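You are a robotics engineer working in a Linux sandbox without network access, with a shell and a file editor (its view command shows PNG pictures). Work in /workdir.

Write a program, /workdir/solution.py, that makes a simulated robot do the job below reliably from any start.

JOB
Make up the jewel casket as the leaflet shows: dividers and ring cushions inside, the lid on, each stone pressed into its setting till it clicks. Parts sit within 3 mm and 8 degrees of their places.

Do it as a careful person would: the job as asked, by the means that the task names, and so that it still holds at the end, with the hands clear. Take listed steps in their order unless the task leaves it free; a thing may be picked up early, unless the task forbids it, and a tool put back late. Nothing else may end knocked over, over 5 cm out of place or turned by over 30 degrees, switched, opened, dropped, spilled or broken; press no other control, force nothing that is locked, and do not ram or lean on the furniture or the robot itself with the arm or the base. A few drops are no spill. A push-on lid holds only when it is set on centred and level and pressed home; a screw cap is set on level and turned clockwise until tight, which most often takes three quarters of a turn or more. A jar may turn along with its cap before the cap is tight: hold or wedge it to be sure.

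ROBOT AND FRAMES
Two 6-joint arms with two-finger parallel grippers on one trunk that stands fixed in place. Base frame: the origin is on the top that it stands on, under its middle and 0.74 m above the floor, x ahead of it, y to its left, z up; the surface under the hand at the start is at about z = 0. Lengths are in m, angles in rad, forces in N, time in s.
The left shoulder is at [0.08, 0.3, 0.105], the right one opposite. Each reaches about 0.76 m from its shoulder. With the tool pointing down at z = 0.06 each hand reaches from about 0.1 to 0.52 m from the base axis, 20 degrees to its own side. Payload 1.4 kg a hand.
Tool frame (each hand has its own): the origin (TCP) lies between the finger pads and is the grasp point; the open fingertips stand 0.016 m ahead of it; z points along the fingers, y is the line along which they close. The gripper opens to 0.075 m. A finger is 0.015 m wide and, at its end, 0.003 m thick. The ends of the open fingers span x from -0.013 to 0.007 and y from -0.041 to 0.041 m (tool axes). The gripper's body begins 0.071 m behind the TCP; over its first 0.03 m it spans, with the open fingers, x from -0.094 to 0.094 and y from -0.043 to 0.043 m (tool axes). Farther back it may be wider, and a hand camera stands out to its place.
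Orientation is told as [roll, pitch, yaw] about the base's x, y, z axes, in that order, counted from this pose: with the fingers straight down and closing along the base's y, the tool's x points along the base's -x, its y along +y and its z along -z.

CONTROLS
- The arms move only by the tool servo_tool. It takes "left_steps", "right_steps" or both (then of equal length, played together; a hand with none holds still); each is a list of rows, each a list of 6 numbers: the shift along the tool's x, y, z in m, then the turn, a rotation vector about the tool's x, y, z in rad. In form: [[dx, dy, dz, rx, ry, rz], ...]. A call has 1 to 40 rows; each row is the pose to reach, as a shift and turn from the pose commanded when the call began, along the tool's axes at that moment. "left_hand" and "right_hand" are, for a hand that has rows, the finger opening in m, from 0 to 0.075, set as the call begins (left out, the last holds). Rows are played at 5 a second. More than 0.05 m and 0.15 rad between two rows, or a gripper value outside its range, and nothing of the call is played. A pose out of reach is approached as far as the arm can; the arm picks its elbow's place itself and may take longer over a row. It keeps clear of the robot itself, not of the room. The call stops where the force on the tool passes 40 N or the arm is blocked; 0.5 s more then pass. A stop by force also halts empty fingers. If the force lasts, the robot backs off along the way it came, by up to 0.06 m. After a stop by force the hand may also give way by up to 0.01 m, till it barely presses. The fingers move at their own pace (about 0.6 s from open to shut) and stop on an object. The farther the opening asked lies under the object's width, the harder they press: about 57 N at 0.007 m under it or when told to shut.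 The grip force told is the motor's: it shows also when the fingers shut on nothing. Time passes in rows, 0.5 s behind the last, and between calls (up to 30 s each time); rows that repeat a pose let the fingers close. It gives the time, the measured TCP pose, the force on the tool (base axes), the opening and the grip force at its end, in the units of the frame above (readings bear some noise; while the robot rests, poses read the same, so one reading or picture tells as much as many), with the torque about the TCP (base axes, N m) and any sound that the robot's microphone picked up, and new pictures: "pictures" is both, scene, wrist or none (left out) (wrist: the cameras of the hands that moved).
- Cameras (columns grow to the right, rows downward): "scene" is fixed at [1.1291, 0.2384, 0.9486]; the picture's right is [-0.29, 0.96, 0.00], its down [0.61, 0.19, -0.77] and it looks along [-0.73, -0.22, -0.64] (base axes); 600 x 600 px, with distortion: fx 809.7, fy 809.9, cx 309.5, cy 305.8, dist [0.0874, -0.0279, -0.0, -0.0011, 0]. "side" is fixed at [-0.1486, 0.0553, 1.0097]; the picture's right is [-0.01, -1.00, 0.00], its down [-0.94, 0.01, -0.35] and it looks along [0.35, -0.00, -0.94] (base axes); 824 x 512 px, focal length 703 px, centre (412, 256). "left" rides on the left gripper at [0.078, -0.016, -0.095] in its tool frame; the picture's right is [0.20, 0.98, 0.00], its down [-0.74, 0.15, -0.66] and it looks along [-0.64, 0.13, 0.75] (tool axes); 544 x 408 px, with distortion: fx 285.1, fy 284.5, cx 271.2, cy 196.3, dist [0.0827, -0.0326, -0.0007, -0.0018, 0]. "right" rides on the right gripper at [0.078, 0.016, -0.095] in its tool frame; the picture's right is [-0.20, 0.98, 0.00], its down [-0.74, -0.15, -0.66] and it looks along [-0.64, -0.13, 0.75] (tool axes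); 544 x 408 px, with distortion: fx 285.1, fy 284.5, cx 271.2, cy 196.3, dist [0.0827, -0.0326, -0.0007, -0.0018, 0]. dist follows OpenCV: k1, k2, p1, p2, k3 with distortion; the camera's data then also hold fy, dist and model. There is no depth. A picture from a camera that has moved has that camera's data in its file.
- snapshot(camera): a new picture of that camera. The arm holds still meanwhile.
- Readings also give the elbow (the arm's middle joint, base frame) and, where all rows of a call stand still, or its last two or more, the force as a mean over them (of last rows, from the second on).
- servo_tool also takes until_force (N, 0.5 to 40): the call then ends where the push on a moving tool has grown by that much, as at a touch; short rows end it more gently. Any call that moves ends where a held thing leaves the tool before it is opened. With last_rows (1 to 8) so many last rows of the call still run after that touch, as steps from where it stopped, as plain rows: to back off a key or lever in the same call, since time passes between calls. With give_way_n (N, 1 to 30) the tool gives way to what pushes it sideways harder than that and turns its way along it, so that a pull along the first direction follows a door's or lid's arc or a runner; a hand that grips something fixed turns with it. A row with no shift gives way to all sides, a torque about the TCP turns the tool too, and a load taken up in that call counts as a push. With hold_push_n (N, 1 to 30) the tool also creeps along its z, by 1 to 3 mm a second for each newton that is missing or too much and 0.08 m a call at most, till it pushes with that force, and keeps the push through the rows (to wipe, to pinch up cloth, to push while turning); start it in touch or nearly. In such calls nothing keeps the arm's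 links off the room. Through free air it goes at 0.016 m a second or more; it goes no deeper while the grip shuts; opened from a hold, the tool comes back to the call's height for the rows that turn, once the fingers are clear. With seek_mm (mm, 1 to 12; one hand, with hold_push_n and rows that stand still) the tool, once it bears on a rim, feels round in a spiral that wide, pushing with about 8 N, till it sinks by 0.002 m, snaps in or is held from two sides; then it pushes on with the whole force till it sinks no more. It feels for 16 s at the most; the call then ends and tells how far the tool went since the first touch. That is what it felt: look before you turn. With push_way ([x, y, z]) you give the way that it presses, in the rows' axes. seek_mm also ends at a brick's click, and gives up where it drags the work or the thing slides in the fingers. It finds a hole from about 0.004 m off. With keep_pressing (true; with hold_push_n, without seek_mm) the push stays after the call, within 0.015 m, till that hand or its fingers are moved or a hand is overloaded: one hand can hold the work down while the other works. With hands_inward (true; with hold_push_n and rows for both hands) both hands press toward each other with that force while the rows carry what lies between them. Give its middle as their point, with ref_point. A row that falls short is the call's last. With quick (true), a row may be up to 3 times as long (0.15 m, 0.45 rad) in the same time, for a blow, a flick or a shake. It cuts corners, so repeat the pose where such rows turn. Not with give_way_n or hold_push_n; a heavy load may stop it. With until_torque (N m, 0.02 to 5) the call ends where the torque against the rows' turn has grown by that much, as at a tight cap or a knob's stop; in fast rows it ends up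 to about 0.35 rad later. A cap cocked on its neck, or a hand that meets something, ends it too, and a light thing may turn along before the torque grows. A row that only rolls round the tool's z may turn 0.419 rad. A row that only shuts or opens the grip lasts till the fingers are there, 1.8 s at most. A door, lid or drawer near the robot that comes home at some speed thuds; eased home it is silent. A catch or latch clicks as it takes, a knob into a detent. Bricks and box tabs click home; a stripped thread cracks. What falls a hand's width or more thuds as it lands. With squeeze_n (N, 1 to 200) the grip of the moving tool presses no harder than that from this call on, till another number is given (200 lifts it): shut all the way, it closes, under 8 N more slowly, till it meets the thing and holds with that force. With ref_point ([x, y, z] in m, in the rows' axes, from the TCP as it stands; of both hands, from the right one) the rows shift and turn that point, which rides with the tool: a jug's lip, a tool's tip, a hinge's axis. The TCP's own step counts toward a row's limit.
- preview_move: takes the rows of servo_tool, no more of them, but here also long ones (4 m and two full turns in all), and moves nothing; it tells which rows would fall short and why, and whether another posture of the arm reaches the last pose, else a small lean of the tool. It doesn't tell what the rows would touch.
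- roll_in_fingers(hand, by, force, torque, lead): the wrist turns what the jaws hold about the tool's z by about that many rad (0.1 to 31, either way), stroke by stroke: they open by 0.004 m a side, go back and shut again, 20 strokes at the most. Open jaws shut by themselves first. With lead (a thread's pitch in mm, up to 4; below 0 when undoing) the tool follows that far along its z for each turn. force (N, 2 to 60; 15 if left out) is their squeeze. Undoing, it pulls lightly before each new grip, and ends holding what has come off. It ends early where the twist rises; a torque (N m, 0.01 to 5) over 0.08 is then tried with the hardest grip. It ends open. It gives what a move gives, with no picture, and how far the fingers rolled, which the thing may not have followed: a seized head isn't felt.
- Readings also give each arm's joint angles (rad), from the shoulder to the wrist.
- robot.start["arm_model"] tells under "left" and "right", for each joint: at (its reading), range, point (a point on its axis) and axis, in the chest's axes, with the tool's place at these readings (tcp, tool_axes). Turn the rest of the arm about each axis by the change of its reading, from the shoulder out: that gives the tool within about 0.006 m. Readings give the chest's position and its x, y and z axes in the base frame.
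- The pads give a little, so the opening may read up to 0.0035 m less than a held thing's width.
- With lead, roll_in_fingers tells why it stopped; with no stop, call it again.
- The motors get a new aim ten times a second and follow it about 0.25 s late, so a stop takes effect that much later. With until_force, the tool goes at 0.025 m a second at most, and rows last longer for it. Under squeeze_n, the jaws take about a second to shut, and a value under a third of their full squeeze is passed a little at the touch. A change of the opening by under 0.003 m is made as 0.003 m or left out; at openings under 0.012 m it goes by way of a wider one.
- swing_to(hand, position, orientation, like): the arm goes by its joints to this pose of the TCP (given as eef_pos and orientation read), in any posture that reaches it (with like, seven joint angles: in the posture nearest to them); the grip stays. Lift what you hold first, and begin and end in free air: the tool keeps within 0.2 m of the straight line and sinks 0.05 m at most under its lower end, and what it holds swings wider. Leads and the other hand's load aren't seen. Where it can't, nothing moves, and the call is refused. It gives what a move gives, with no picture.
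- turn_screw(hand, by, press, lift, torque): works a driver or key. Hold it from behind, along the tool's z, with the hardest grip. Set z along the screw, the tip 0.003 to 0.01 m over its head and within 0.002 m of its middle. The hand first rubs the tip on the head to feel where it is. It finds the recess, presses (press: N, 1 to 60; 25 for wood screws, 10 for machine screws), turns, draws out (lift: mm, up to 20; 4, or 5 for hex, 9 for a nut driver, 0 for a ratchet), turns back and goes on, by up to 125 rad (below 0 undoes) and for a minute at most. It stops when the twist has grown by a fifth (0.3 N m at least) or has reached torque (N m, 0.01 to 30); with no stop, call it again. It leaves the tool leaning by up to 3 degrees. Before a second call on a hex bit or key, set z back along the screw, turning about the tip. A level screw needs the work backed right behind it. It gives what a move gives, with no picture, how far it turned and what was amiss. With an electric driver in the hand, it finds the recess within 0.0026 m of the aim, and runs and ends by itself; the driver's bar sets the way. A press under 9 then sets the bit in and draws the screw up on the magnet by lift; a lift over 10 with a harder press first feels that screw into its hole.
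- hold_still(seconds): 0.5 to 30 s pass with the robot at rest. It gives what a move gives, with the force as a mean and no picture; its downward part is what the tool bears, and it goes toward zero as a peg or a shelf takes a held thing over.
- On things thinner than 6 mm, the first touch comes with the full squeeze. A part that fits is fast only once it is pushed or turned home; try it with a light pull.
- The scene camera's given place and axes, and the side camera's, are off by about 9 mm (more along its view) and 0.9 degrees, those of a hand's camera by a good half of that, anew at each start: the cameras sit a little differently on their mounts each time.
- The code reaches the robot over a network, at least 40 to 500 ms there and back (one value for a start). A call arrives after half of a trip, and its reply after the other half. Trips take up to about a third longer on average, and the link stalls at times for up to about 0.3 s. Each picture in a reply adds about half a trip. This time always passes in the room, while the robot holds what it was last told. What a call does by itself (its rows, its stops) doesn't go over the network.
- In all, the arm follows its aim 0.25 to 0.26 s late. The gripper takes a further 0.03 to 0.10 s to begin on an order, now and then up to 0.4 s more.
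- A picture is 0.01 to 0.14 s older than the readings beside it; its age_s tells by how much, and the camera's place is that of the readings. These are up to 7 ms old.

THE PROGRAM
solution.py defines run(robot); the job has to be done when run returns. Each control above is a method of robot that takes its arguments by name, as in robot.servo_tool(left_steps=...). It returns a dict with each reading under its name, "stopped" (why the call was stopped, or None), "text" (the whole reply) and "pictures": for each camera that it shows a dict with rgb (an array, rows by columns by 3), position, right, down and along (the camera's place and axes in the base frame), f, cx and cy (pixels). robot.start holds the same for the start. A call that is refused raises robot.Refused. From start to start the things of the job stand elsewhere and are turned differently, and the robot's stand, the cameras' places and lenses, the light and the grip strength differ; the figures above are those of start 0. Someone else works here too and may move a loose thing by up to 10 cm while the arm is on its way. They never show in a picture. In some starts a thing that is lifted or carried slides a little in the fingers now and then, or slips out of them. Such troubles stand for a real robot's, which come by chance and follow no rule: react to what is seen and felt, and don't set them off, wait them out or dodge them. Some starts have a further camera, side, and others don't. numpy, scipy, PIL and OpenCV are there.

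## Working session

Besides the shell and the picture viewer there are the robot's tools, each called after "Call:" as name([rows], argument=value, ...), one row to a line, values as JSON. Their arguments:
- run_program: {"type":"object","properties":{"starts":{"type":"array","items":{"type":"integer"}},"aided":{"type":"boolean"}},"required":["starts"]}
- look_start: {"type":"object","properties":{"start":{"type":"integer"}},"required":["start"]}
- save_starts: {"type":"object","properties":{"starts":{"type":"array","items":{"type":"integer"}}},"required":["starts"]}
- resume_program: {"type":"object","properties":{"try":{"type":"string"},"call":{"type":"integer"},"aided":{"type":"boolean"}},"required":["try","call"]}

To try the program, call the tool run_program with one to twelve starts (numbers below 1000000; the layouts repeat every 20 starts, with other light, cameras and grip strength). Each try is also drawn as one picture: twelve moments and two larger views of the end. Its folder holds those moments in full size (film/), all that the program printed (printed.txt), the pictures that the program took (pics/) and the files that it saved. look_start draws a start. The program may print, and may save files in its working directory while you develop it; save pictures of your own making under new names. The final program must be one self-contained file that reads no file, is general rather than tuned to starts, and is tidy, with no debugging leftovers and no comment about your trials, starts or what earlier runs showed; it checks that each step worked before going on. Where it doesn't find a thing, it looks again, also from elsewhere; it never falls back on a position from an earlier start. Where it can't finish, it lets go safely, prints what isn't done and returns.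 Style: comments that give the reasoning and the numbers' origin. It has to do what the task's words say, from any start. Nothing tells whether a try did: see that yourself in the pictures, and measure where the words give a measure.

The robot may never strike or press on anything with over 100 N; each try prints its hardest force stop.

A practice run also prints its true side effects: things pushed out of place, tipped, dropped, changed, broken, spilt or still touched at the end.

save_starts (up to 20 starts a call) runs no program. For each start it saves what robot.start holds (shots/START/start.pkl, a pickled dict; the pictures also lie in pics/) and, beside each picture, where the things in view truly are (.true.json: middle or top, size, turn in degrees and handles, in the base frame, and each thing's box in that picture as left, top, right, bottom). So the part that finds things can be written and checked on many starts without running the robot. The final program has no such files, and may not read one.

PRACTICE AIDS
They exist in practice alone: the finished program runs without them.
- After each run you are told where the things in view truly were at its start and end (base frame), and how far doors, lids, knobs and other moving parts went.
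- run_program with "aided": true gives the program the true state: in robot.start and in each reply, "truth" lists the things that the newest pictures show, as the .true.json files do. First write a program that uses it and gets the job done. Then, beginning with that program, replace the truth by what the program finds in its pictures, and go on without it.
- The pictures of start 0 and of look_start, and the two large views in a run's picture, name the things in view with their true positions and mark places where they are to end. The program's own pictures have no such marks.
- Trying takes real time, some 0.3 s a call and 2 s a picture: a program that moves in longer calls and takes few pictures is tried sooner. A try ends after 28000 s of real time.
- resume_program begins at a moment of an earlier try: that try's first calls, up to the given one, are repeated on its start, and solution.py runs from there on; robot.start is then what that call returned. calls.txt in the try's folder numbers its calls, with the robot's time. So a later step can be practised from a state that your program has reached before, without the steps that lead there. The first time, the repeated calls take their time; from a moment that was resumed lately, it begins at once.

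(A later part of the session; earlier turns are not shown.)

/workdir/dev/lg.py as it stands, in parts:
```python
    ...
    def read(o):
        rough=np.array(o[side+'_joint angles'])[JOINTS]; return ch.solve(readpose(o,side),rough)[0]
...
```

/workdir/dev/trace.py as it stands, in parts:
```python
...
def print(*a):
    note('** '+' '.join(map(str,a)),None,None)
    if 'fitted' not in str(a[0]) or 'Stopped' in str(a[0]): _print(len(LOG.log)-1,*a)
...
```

View /workdir/tmp/m252.png

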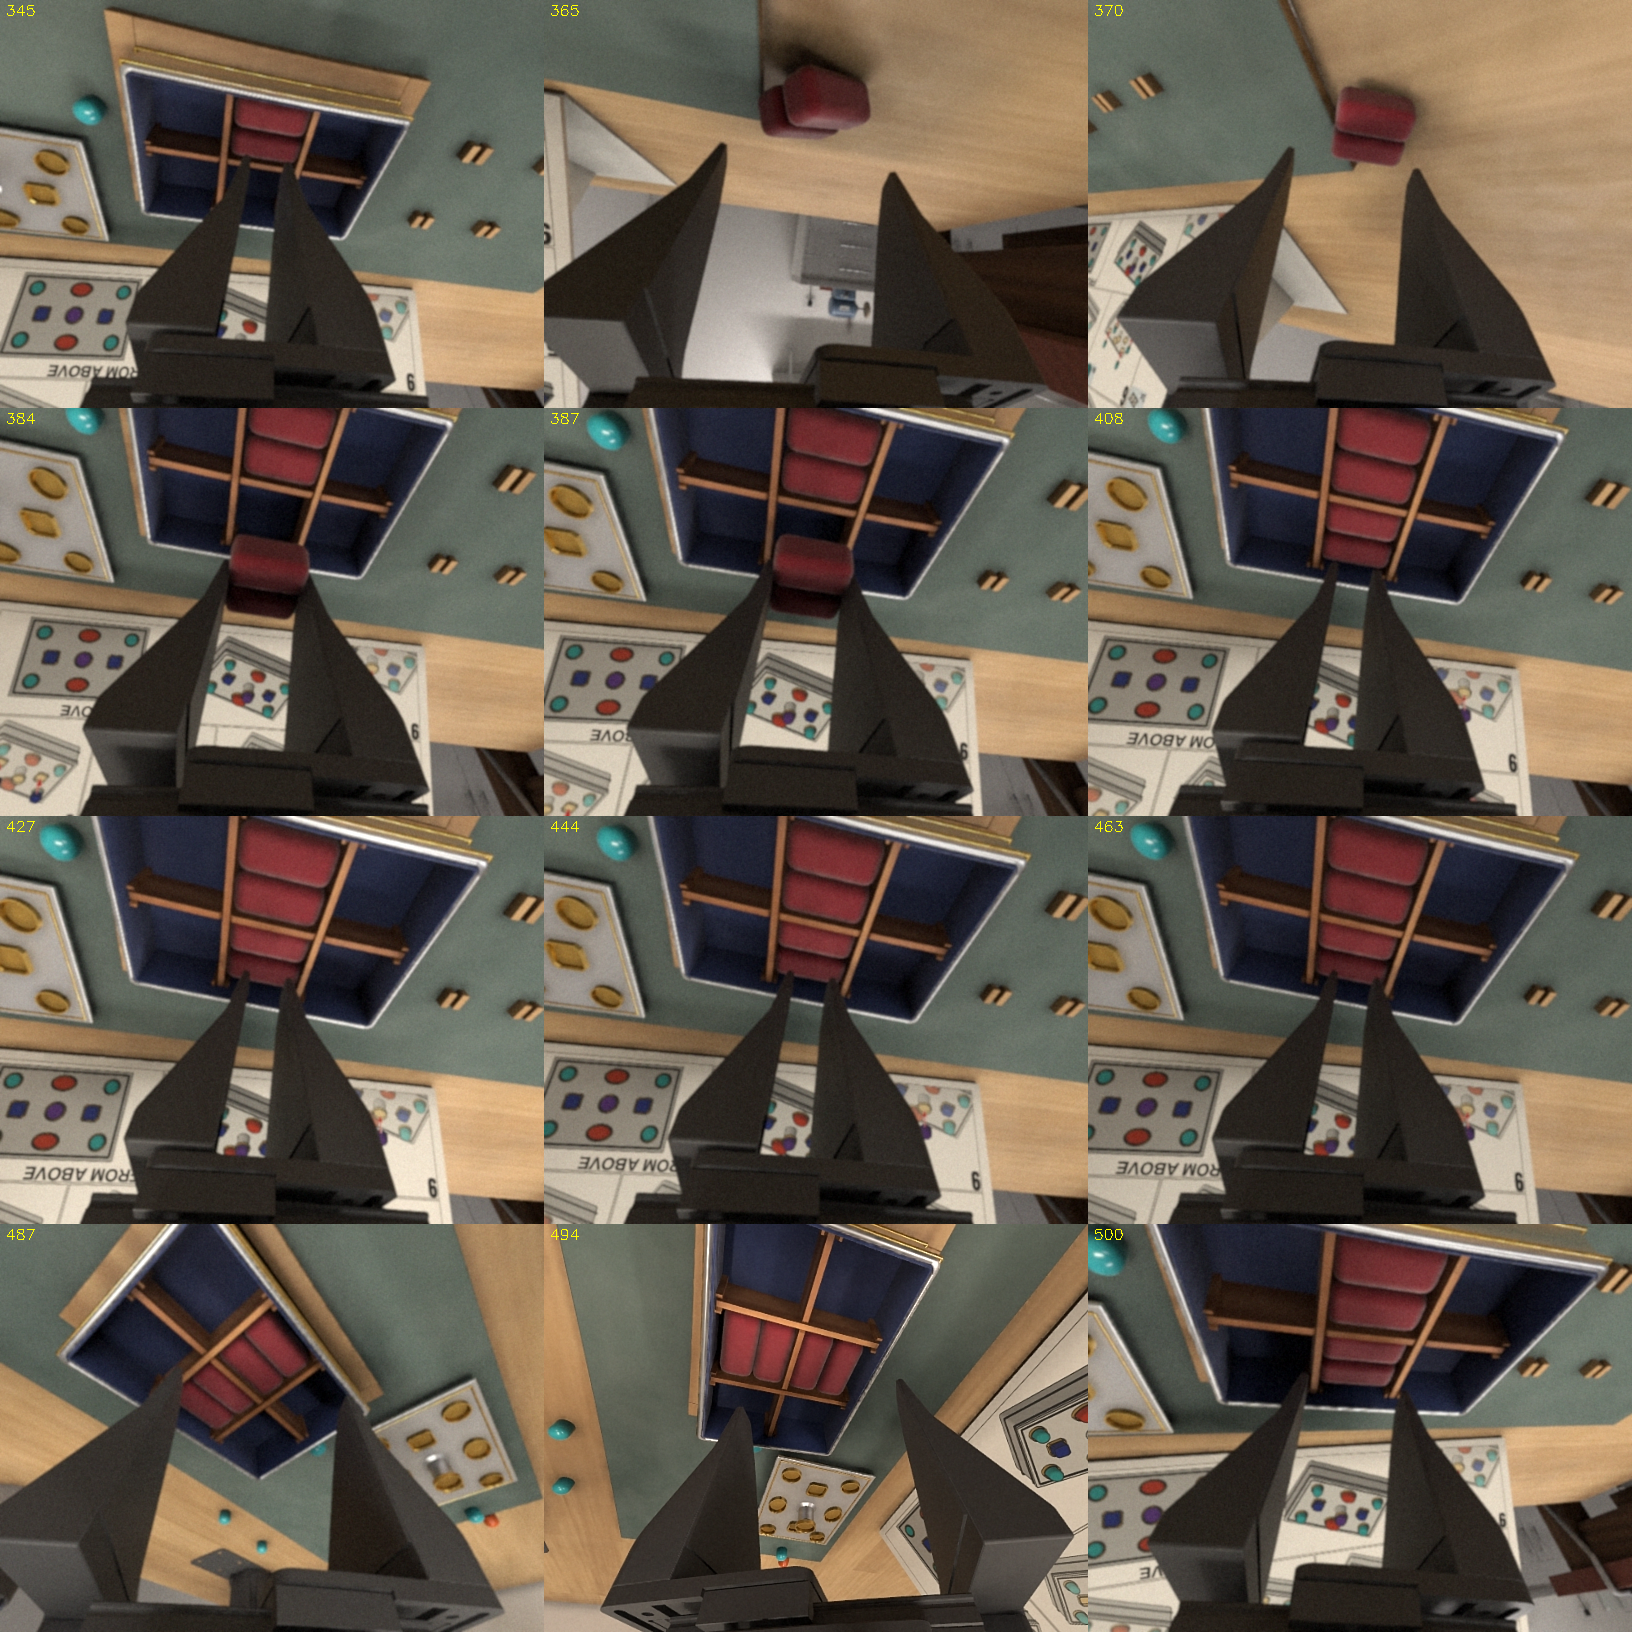

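View /workdir/tmp/m254.png

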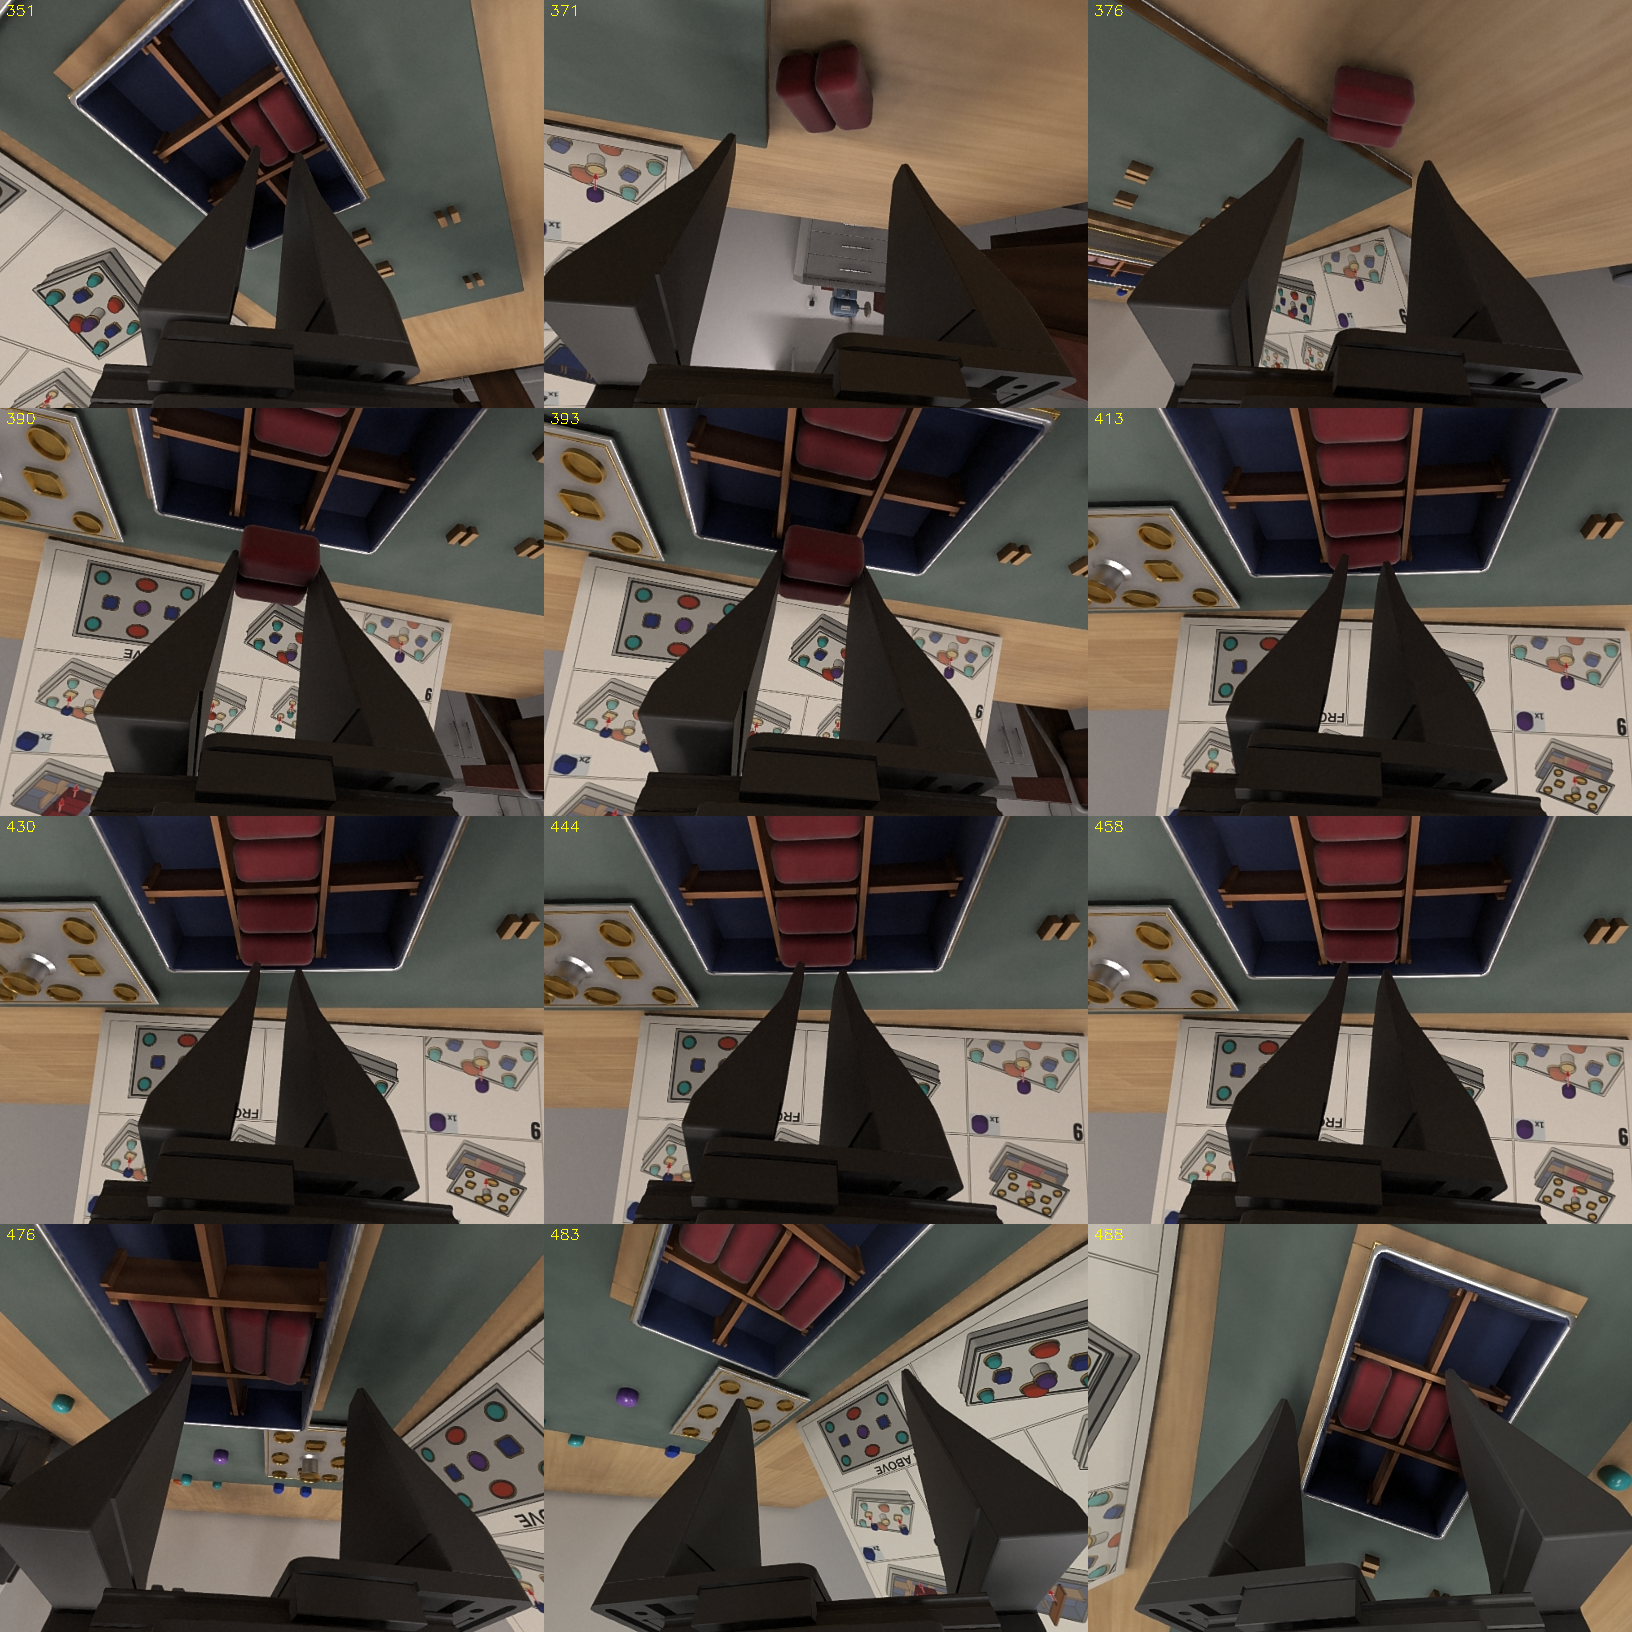

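```bash
cd /workdir; sed -n '384,430p' runs/044_start252/calls.txt | awk '{printf "%s %s %s | ", $1,$2,substr($4,1,5)}'; echo; echo; sed -n '376,432p' runs/044_start254/calls.txt | awk '{printf "%s %s %s | ", $1,$2,substr($4,1,5)}'; cat > dev/peek.py <<'E'
import numpy as np
def run(robot):
    s=robot.start
    for h in ('left','right'): print(h,s[h+'_eef_pos'],s[h+'_orientation'],'F',s[h+'_ft_force'],'gap',s[h+'_finger_gap'])
    seen=set()
    for cam in ('left','right','scene'):
        r=robot.snapshot(camera=cam)
        for t in r.get('truth',[]):
            k=(t['name'],tuple(np.round(t['centre'],3)))
            if k not in seen and any(n in t['name'] for n in ('cushion','divider','body')):
                seen.add(k); print(t['name'],t['centre'],'yaw',t['yaw'],'tilt',t['tilt'])
E
cp dev/peek.py solution.py
```

```text
384 447.1 snaps | 385 448.6 servo | 386 449.8 hold_ | 387 449.9 snaps | 388 451.2 servo | 389 452.0 servo | 390 452.9 servo | 391 453.8 servo | 392 454.6 servo | 393 455.5 servo | 394 456.4 servo | 395 457.2 servo | 396 458.1 servo | 397 459.0 servo | 398 459.9 servo | 399 460.8 servo | 400 461.6 servo | 401 462.5 servo | 402 463.4 servo | 403 469.0 servo | 404 470.2 hold_ | 405 471.6 servo | 406 473.1 servo | 407 474.2 hold_ | 408 474.4 snaps | 409 476.4 servo | 410 477.2 servo | 411 478.1 servo | 412 479.0 servo | 413 479.8 servo | 414 480.7 servo | 415 481.6 servo | 416 482.4 servo | 417 483.3 servo | 418 484.1 servo | 419 485.0 servo | 420 485.9 servo | 421 486.7 servo | 422 487.6 servo | 423 488.9 servo | 424 490.4 servo | 425 491.3 servo | 426 492.4 hold_ | 427 492.6 snaps | 428 494.0 servo | 429 494.9 servo | 430 495.8 servo | 

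376 430.1 snaps | 377 431.7 servo | 378 432.5 servo | 379 433.2 servo | 380 434.0 servo | 381 434.8 servo | 382 436.8 servo | 383 437.9 hold_ | 384 438.9 hold_ | 385 440.9 servo | 386 442.4 servo | 387 446.7 servo | 388 447.7 servo | 389 448.8 hold_ | 390 448.8 snaps | 391 451.4 servo | 392 452.4 hold_ | 393 452.5 snaps | 394 454.2 servo | 395 455.2 servo | 396 457.5 servo | 397 458.3 servo | 398 459.2 servo | 399 460.0 servo | 400 460.9 servo | 401 461.7 servo | 402 463.0 servo | 403 464.3 servo | 404 465.1 servo | 405 465.9 servo | 406 466.7 servo | 407 468.0 servo | 408 469.0 servo | 409 470.0 hold_ | 410 471.4 servo | 411 472.6 servo | 412 473.7 hold_ | 413 473.7 snaps | 414 475.1 servo | 415 475.8 servo | 416 476.6 servo | 417 477.4 servo | 418 478.1 servo | 419 478.9 servo | 420 479.9 servo | 421 480.6 servo | 422 481.4 servo | 423 482.1 servo | 424 482.9 servo | 425 483.7 servo | 426 485.1 servo | 427 486.6 servo | 428 487.4 servo | 429 488.5 hold_ | 430 488.6 snaps | 431 490.1 servo | 432 490.9 servo | 
```

Call:
resume_program(try="044_start252", call=408, aided=true)

```text
start 252: the program ran to its end; ended at 475 s after 3 calls; force stops 0; side effects: none; picture: runs/045_start252/film.png
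truly, at the start (base frame, m): long divider middle [0.23, 0.202, 0.023], turned -90.0 degrees; short divider middle [0.325, 0.137, 0.023], turned 0.0 degrees; short divider middle [0.325, 0.192, 0.023], turned 0.0 degrees; ring cushion middle [0.411, 0.336, 0.016], turned 56.0 degrees; ring cushion middle [0.302, 0.284, 0.022], turned -46.0 degrees; casket lid middle [0.377, -0.173, 0.027], turned -90.0 degrees; round turquoise stone middle [0.144, -0.224, 0.007], turned -4.0 degrees; round turquoise stone middle [0.158, -0.141, 0.007], turned -16.0 degrees; round turquoise stone middle [0.379, -0.285, 0.019], turned -91.0 degrees; round turquoise stone middle [0.309, -0.096, 0.019], turned 104.0 degrees; oval carnelian stone middle [0.16, -0.003, 0.007], turned -66.0 degrees; oval carnelian stone middle [0.39, -0.318, 0.012], turned 93.0 degrees; square lapis stone middle [0.217, -0.336, 0.007], turned -176.0 degrees; square lapis stone middle [0.308, -0.189, 0.019], turned 41.0 degrees; round amethyst stone middle [0.285, -0.334, 0.007], turned 90.0 degrees; casket body middle [0.315, 0.002, 0.029], turned -90.0 degrees
truly, at the end (base frame, m): long divider middle [0.314, 0.004, 0.036], turned -90.0 degrees; short divider middle [0.314, 0.026, 0.036], turned 0.0 degrees; short divider middle [0.314, -0.017, 0.036], turned 0.0 degrees; ring cushion middle [0.334, 0.004, 0.035], turned 90.0 degrees; ring cushion middle [0.294, 0.004, 0.035], turned -90.0 degrees; casket lid middle [0.377, -0.173, 0.027], turned -90.0 degrees; round turquoise stone middle [0.144, -0.224, 0.007], turned -4.0 degrees; round turquoise stone middle [0.158, -0.141, 0.007], turned -16.0 degrees; round turquoise stone middle [0.379, -0.285, 0.019], turned -91.0 degrees; round turquoise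 stone middle [0.309, -0.096, 0.019], turned 104.0 degrees; oval carnelian stone middle [0.16, -0.003, 0.007], turned -66.0 degrees; oval carnelian stone middle [0.39, -0.319, 0.012], turned 95.0 degrees; square lapis stone middle [0.217, -0.336, 0.007], turned -176.0 degrees; square lapis stone middle [0.308, -0.189, 0.019], turned 41.0 degrees; round amethyst stone middle [0.285, -0.334, 0.007], turned 90.0 degrees; casket body middle [0.314, 0.004, 0.038], turned -90.0 degrees
left [0.3352, -0.0008, 0.0929] [-0.042, -0.016, -0.005] F [-1.2, 0.7, -1.3] gap 0.0163
right [0.2284, -0.4053, 0.1648] [-0.04, -0.028, -0.649] F [-0.4, -0.3, 0.4] gap 0.075
long divider [0.314, 0.004, 0.036] yaw -90.0 tilt 0
short divider [0.314, 0.026, 0.036] yaw 0.0 tilt 0
short divider [0.314, -0.017, 0.036] yaw 0.0 tilt 0
ring cushion [0.334, 0.004, 0.035] yaw 90.0 tilt 0
ring cushion [0.294, 0.004, 0.035] yaw -90.0 tilt 0
casket body [0.314, 0.004, 0.038] yaw -90.0 tilt 0
```

```bash
cd /workdir; cmp solution.py dev/peek.py && echo "solution.py is peek"; python3 - <<'E'
s=open('/workdir/dev/peek.py').read()
s=s.replace("    seen=set()\n","    print(s['text'][:900] if 'text' in s else '')\n    seen=set()\n")
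open('/workdir/dev/peek.py','w').write(s)
E
cp dev/peek.py solution.py
```

```text
solution.py is peek
```

Call:
resume_program(try="044_start252", call=403, aided=true)

```text
start 252: the program ran to its end; ended at 470 s after 3 calls; force stops 0; side effects: casket short0 is still touched; casket short1 is still touched; picture: runs/046_start252/film.png
truly, at the start (base frame, m): long divider middle [0.23, 0.202, 0.023], turned -90.0 degrees; short divider middle [0.325, 0.137, 0.023], turned 0.0 degrees; short divider middle [0.325, 0.192, 0.023], turned 0.0 degrees; ring cushion middle [0.411, 0.336, 0.016], turned 56.0 degrees; ring cushion middle [0.302, 0.284, 0.022], turned -46.0 degrees; casket lid middle [0.377, -0.173, 0.027], turned -90.0 degrees; round turquoise stone middle [0.144, -0.224, 0.007], turned -4.0 degrees; round turquoise stone middle [0.158, -0.141, 0.007], turned -16.0 degrees; round turquoise stone middle [0.379, -0.285, 0.019], turned -91.0 degrees; round turquoise stone middle [0.309, -0.096, 0.019], turned 104.0 degrees; oval carnelian stone middle [0.16, -0.003, 0.007], turned -66.0 degrees; oval carnelian stone middle [0.39, -0.318, 0.012], turned 93.0 degrees; square lapis stone middle [0.217, -0.336, 0.007], turned -176.0 degrees; square lapis stone middle [0.308, -0.189, 0.019], turned 41.0 degrees; round amethyst stone middle [0.285, -0.334, 0.007], turned 90.0 degrees; casket body middle [0.315, 0.002, 0.029], turned -90.0 degrees
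truly, at the end (base frame, m): long divider middle [0.315, 0.002, 0.027], turned -90.0 degrees; short divider middle [0.315, 0.024, 0.028], turned 0.0 degrees; short divider middle [0.314, -0.02, 0.028], turned 0.0 degrees; ring cushion middle [0.334, 0.002, 0.026], turned 90.0 degrees; ring cushion middle [0.295, 0.002, 0.026], turned -90.0 degrees; casket lid middle [0.377, -0.173, 0.027], turned -90.0 degrees; round turquoise stone middle [0.144, -0.224, 0.007], turned -4.0 degrees; round turquoise stone middle [0.158, -0.141, 0.007], turned -16.0 degrees; round turquoise stone middle [0.379, -0.285, 0.019], turned -91.0 degrees; round turquoise stone middle [0.309, -0.096, 0.019], turned 104.0 degrees; oval carnelian stone middle [0.16, -0.003, 0.007], turned -66.0 degrees; oval carnelian stone middle [0.39, -0.319, 0.012], turned 95.0 degrees; square lapis stone middle [0.217, -0.336, 0.007], turned -176.0 degrees; square lapis stone middle [0.308, -0.189, 0.019], turned 41.0 degrees; round amethyst stone middle [0.285, -0.334, 0.007], turned 90.0 degrees; casket body middle [0.315, 0.002, 0.029], turned -90.0 degrees
left [0.3307, -0.0008, 0.0552] [-0.028, -0.093, -0.016] F [-0.7, -0.3, 0.5] gap 0.0362
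right [0.2282, -0.4053, 0.1646] [-0.04, -0.028, -0.649] F [0.0, 0.7, -0.6] gap 0.075
time_s: 469.0
left_eef_pos: [0.3307, -0.0008, 0.0552]
left_orientation: [-0.028, -0.093, -0.016]
left_ft_force: [-0.7, -0.3, 0.5]
left_mean force: [-0.2, 0.05, 0.29]
left_moment: [0.02, -0.02, -0.09]
left_finger_gap: 0.0362
left_gripper_force: 0.0
left_joint angles: [0.78, 0.579, 0.0, 1.342, 1.136, 1.614, 0.761]
left_elbow: [0.177, 0.1839, 0.326]
right_eef_pos: [0.2282, -0.4053, 0.1646]
right_orientation: [-0.04, -0.028, -0.649]
right_ft_force: [0.0, 0.7, -0.6]
right_mean force: [-0.02, -0.04, 0.05]
right_moment: [0.0, 0.04, 0.0]
right_finger_gap: 0.075
right_gripper_force: 0.1
right_joint angles: [-0.546, -0.126, 0.0, 1.78, 1.461, 1.614, 0.103]
right_elbow: [0.049, -0.293, 0.367]
left joints allow a turn about the tool's z of: [2.967, -1.222]
chest position: [-0.0, -0.0001, 0.1051]
chest axes: [[1.0, 0.0, 0.0], [0.0, 1.0, 0.0], [0.0, 0.0, 1.0]]
long divider [0.315, 0.002, 0.027] yaw -90.0 tilt 0
short divider [0.315, 0.024, 0.028] yaw 0.0 tilt 3
short divider [0.314, -0.02, 0.028] yaw 0.0 tilt 2
ring cushion [0.334, 0.002, 0.026] yaw 90.0 tilt 0
ring cushion [0.295, 0.002, 0.026] yaw -90.0 tilt 0
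casket body [0.315, 0.002, 0.029] yaw -90.0 tilt 0
```

Call:
resume_program(try="044_start254", call=395, aided=true)

```text
start 254: the program ran to its end; ended at 456 s after 3 calls; force stops 0; side effects: casket cushion1 is still touched; picture: runs/047_start254/film.png
truly, at the start (base frame, m): long divider middle [0.23, 0.102, 0.023], turned -90.0 degrees; short divider middle [0.325, 0.037, 0.023], turned 0.0 degrees; short divider middle [0.325, 0.092, 0.023], turned 0.0 degrees; ring cushion middle [0.356, 0.169, 0.022], turned -124.0 degrees; ring cushion middle [0.368, 0.24, 0.01], turned -149.0 degrees; casket lid middle [0.377, -0.273, 0.027], turned -90.0 degrees; round turquoise stone middle [0.156, -0.219, 0.007], turned 146.0 degrees; round turquoise stone middle [0.17, -0.093, 0.007], turned -33.0 degrees; round turquoise stone middle [0.255, -0.437, 0.007], turned 21.0 degrees; round turquoise stone middle [0.223, -0.384, 0.019], turned -35.0 degrees; oval carnelian stone middle [0.156, -0.342, 0.007], turned 106.0 degrees; oval carnelian stone middle [0.202, -0.427, 0.007], turned -12.0 degrees; square lapis stone middle [0.388, -0.406, 0.019], turned -104.0 degrees; square lapis stone middle [0.349, -0.398, 0.019], turned 82.0 degrees; round amethyst stone middle [0.283, -0.291, 0.019], turned -156.0 degrees; casket leaflet middle [0.569, -0.076, 0.133], turned -95.0 degrees
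truly, at the end (base frame, m): long divider middle [0.315, -0.098, 0.027], turned -90.0 degrees; short divider middle [0.315, -0.121, 0.027], turned 0.0 degrees; short divider middle [0.315, -0.076, 0.027], turned 0.0 degrees; ring cushion middle [0.295, -0.098, 0.026], turned -91.0 degrees; ring cushion middle [0.337, -0.099, 0.07], turned -90.0 degrees; casket lid middle [0.377, -0.273, 0.027], turned -90.0 degrees; round turquoise stone middle [0.156, -0.219, 0.007], turned 146.0 degrees; round turquoise stone middle [0.17, -0.093, 0.007], turned -33.0 degrees; round turquoise stone middle [0.255, -0.437, 0.007], turned 21.0 degrees; round turquoise stone middle [0.223, -0.384, 0.019], turned -35.0 degrees; oval carnelian stone middle [0.156, -0.342, 0.007], turned 106.0 degrees; oval carnelian stone middle [0.202, -0.427, 0.007], turned -12.0 degrees; square lapis stone middle [0.388, -0.406, 0.019], turned -104.0 degrees; square lapis stone middle [0.349, -0.398, 0.019], turned 82.0 degrees; round amethyst stone middle [0.283, -0.291, 0.019], turned -156.0 degrees; casket body middle [0.315, -0.098, 0.029], turned -90.0 degrees
left [0.3315, -0.0976, 0.0904] [0.024, -0.337, -0.03] F [-3.1, 5.5, -2.2] gap 0.0338
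right [0.2266, -0.3939, 0.1591] [0.026, 0.021, -0.567] F [-0.4, -0.4, -0.2] gap 0.0749
time_s: 455.2
left_eef_pos: [0.3315, -0.0976, 0.0904]
left_orientation: [0.024, -0.337, -0.03]
left_ft_force: [-3.1, 5.5, -2.2]
left_moment: [-0.06, 0.02, -0.04]
left_finger_gap: 0.0338
left_gripper_force: 15.8
left_joint angles: [1.0, 0.846, 0.0, 0.745, 1.374, 1.862, 0.948]
left_elbow: [0.1779, 0.1169, 0.28]
right_eef_pos: [0.2266, -0.3939, 0.1591]
right_orientation: [0.026, 0.021, -0.567]
right_ft_force: [-0.4, -0.4, -0.2]
right_moment: [-0.01, -0.01, -0.01]
right_finger_gap: 0.0749
right_gripper_force: 0.1
right_joint angles: [-0.543, -0.115, 0.0, 1.803, 1.475, 1.545, 0.026]
right_elbow: [0.0509, -0.2949, 0.3672]
left joints allow a turn about the tool's z of: [3.142, -1.047]
chest position: [-0.0001, -0.0002, 0.1053]
chest axes: [[1.0, 0.0, 0.0], [0.0, 1.0, 0.0], [0.0, 0.0, 1.0]]
long divider [0.315, -0.098, 0.027] yaw -90.0 tilt 0
short divider [0.315, -0.121, 0.027] yaw 0.0 tilt 0
short divider [0.315, -0.076, 0.027] yaw 0.0 tilt 0
ring cushion [0.295, -0.098, 0.026] yaw -91.0 tilt 0
ring cushion [0.337, -0.098, 0.071] yaw -90.0 tilt 0
casket body [0.315, -0.098, 0.029] yaw -90.0 tilt 0
ring cushion [0.337, -0.099, 0.071] yaw -90.0 tilt 0
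```

Call:
resume_program(try="044_start254", call=406, aided=true)

```text
start 254: the program ran to its end; ended at 467 s after 3 calls; force stops 0; side effects: casket cushion1 is still touched; picture: runs/048_start254/film.png
truly, at the start (base frame, m): long divider middle [0.23, 0.102, 0.023], turned -90.0 degrees; short divider middle [0.325, 0.037, 0.023], turned 0.0 degrees; short divider middle [0.325, 0.092, 0.023], turned 0.0 degrees; ring cushion middle [0.356, 0.169, 0.022], turned -124.0 degrees; ring cushion middle [0.368, 0.24, 0.01], turned -149.0 degrees; casket lid middle [0.377, -0.273, 0.027], turned -90.0 degrees; round turquoise stone middle [0.156, -0.219, 0.007], turned 146.0 degrees; round turquoise stone middle [0.17, -0.093, 0.007], turned -33.0 degrees; round turquoise stone middle [0.255, -0.437, 0.007], turned 21.0 degrees; round turquoise stone middle [0.223, -0.384, 0.019], turned -35.0 degrees; oval carnelian stone middle [0.156, -0.342, 0.007], turned 106.0 degrees; oval carnelian stone middle [0.202, -0.427, 0.007], turned -12.0 degrees; square lapis stone middle [0.388, -0.406, 0.019], turned -104.0 degrees; square lapis stone middle [0.349, -0.398, 0.019], turned 82.0 degrees; round amethyst stone middle [0.283, -0.291, 0.019], turned -156.0 degrees; casket leaflet middle [0.569, -0.076, 0.133], turned -95.0 degrees
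truly, at the end (base frame, m): long divider middle [0.315, -0.098, 0.027], turned -90.0 degrees; short divider middle [0.315, -0.121, 0.027], turned 0.0 degrees; short divider middle [0.315, -0.076, 0.027], turned 0.0 degrees; ring cushion middle [0.295, -0.098, 0.026], turned -91.0 degrees; ring cushion middle [0.336, -0.098, 0.042], turned -90.0 degrees; casket lid middle [0.377, -0.273, 0.027], turned -90.0 degrees; round turquoise stone middle [0.156, -0.219, 0.007], turned 146.0 degrees; round turquoise stone middle [0.17, -0.093, 0.007], turned -33.0 degrees; round turquoise stone middle [0.255, -0.437, 0.007], turned 21.0 degrees; round turquoise stone middle [0.223, -0.384, 0.019], turned -35.0 degrees; oval carnelian stone middle [0.156, -0.342, 0.007], turned 106.0 degrees; oval carnelian stone middle [0.202, -0.427, 0.007], turned -12.0 degrees; square lapis stone middle [0.388, -0.406, 0.019], turned -104.0 degrees; square lapis stone middle [0.349, -0.398, 0.019], turned 82.0 degrees; round amethyst stone middle [0.283, -0.291, 0.019], turned -156.0 degrees; casket body middle [0.315, -0.098, 0.029], turned -90.0 degrees
left [0.3313, -0.098, 0.0631] [0.023, -0.339, -0.025] F [1.3, -2.9, 0.3] gap 0.0338
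right [0.2265, -0.3939, 0.1591] [0.026, 0.021, -0.567] F [-0.5, -0.3, -0.2] gap 0.0749
time_s: 466.7
left_eef_pos: [0.3313, -0.098, 0.0631]
left_orientation: [0.023, -0.339, -0.025]
left_ft_force: [1.3, -2.9, 0.3]
left_moment: [0.0, 0.03, -0.02]
left_finger_gap: 0.0338
left_gripper_force: 15.8
left_joint angles: [1.0, 0.817, 0.0, 0.908, 1.241, 1.862, 0.953]
left_elbow: [0.1749, 0.1209, 0.286]
right_eef_pos: [0.2265, -0.3939, 0.1591]
right_orientation: [0.026, 0.021, -0.567]
right_ft_force: [-0.5, -0.3, -0.2]
right_moment: [-0.01, -0.01, -0.01]
right_finger_gap: 0.0749
right_gripper_force: 0.1
right_joint angles: [-0.543, -0.115, 0.0, 1.803, 1.475, 1.545, 0.024]
right_elbow: [0.0509, -0.2949, 0.3672]
left joints allow a turn about the tool's z of: [3.142, -1.047]
chest position: [-0.0001, -0.0002, 0.1053]
chest axes: [[1.0, 0.0, 0.0], [0.0, 1.0, 0.0], [0.0, 0.0, 1.0]]
long divider [0.315, -0.098, 0.027] yaw -90.0 tilt 0
short divider [0.315, -0.121, 0.027] yaw 0.0 tilt 0
short divider [0.315, -0.076, 0.027] yaw 0.0 tilt 0
ring cushion [0.295, -0.098, 0.026] yaw -91.0 tilt 0
ring cushion [0.336, -0.098, 0.042] yaw -90.0 tilt 0
casket body [0.315, -0.098, 0.029] yaw -90.0 tilt 0
```

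Call:
resume_program(try="044_start254", call=409, aided=true)

```text
start 254: the program ran to its end; ended at 470 s after 3 calls; force stops 0; side effects: none; picture: runs/049_start254/film.png
truly, at the start (base frame, m): long divider middle [0.23, 0.102, 0.023], turned -90.0 degrees; short divider middle [0.325, 0.037, 0.023], turned 0.0 degrees; short divider middle [0.325, 0.092, 0.023], turned 0.0 degrees; ring cushion middle [0.356, 0.169, 0.022], turned -124.0 degrees; ring cushion middle [0.368, 0.24, 0.01], turned -149.0 degrees; casket lid middle [0.377, -0.273, 0.027], turned -90.0 degrees; round turquoise stone middle [0.156, -0.219, 0.007], turned 146.0 degrees; round turquoise stone middle [0.17, -0.093, 0.007], turned -33.0 degrees; round turquoise stone middle [0.255, -0.437, 0.007], turned 21.0 degrees; round turquoise stone middle [0.223, -0.384, 0.019], turned -35.0 degrees; oval carnelian stone middle [0.156, -0.342, 0.007], turned 106.0 degrees; oval carnelian stone middle [0.202, -0.427, 0.007], turned -12.0 degrees; square lapis stone middle [0.388, -0.406, 0.019], turned -104.0 degrees; square lapis stone middle [0.349, -0.398, 0.019], turned 82.0 degrees; round amethyst stone middle [0.283, -0.291, 0.019], turned -156.0 degrees; casket leaflet middle [0.569, -0.076, 0.133], turned -95.0 degrees
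truly, at the end (base frame, m): long divider middle [0.315, -0.099, 0.027], turned -90.0 degrees; short divider middle [0.315, -0.121, 0.027], turned 0.0 degrees; short divider middle [0.315, -0.076, 0.027], turned 0.0 degrees; ring cushion middle [0.295, -0.098, 0.026], turned -91.0 degrees; ring cushion middle [0.336, -0.099, 0.036], turned -95.0 degrees; casket lid middle [0.377, -0.273, 0.027], turned -90.0 degrees; round turquoise stone middle [0.156, -0.219, 0.007], turned 146.0 degrees; round turquoise stone middle [0.17, -0.093, 0.007], turned -33.0 degrees; round turquoise stone middle [0.255, -0.437, 0.007], turned 21.0 degrees; round turquoise stone middle [0.223, -0.384, 0.019], turned -35.0 degrees; oval carnelian stone middle [0.156, -0.342, 0.007], turned 106.0 degrees; oval carnelian stone middle [0.202, -0.427, 0.007], turned -12.0 degrees; square lapis stone middle [0.388, -0.406, 0.019], turned -104.0 degrees; square lapis stone middle [0.349, -0.398, 0.019], turned 82.0 degrees; round amethyst stone middle [0.283, -0.291, 0.019], turned -156.0 degrees; casket body middle [0.315, -0.098, 0.029], turned -90.0 degrees
left [0.3329, -0.0996, 0.0673] [0.016, -0.342, -0.025] F [-0.2, 0.5, -0.4] gap 0.0439
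right [0.2265, -0.394, 0.159] [0.026, 0.021, -0.567] F [0.0, -0.1, -0.2] gap 0.0749
time_s: 470.0
left_eef_pos: [0.3329, -0.0996, 0.0673]
left_orientation: [0.016, -0.342, -0.025]
left_ft_force: [-0.2, 0.5, -0.4]
left_mean force: [-0.58, 0.6, -0.23]
left_moment: [-0.01, -0.01, -0.01]
left_finger_gap: 0.0439
left_gripper_force: 0.0
left_joint angles: [1.0, 0.822, 0.0, 0.881, 1.253, 1.861, 0.951]
left_elbow: [0.175, 0.12, 0.285]
right_eef_pos: [0.2265, -0.394, 0.159]
right_orientation: [0.026, 0.021, -0.567]
right_ft_force: [0.0, -0.1, -0.2]
right_mean force: [-0.15, -0.14, 0.19]
right_moment: [0.02, 0.02, -0.05]
right_finger_gap: 0.0749
right_gripper_force: 0.0
right_joint angles: [-0.543, -0.115, 0.0, 1.803, 1.475, 1.545, 0.024]
right_elbow: [0.051, -0.295, 0.3672]
chest position: [-0.0001, -0.0002, 0.1053]
chest axes: [[1.0, 0.0, 0.0], [0.0, 1.0, 0.0], [0.0, 0.0, 1.0]]
long divider [0.315, -0.099, 0.027] yaw -90.0 tilt 2
short divider [0.315, -0.121, 0.027] yaw 0.0 tilt 3
short divider [0.315, -0.076, 0.027] yaw 0.0 tilt 1
ring cushion [0.295, -0.098, 0.026] yaw -91.0 tilt 0
ring cushion [0.336, -0.099, 0.036] yaw -95.0 tilt 21
casket body [0.315, -0.098, 0.029] yaw -90.0 tilt 0
```

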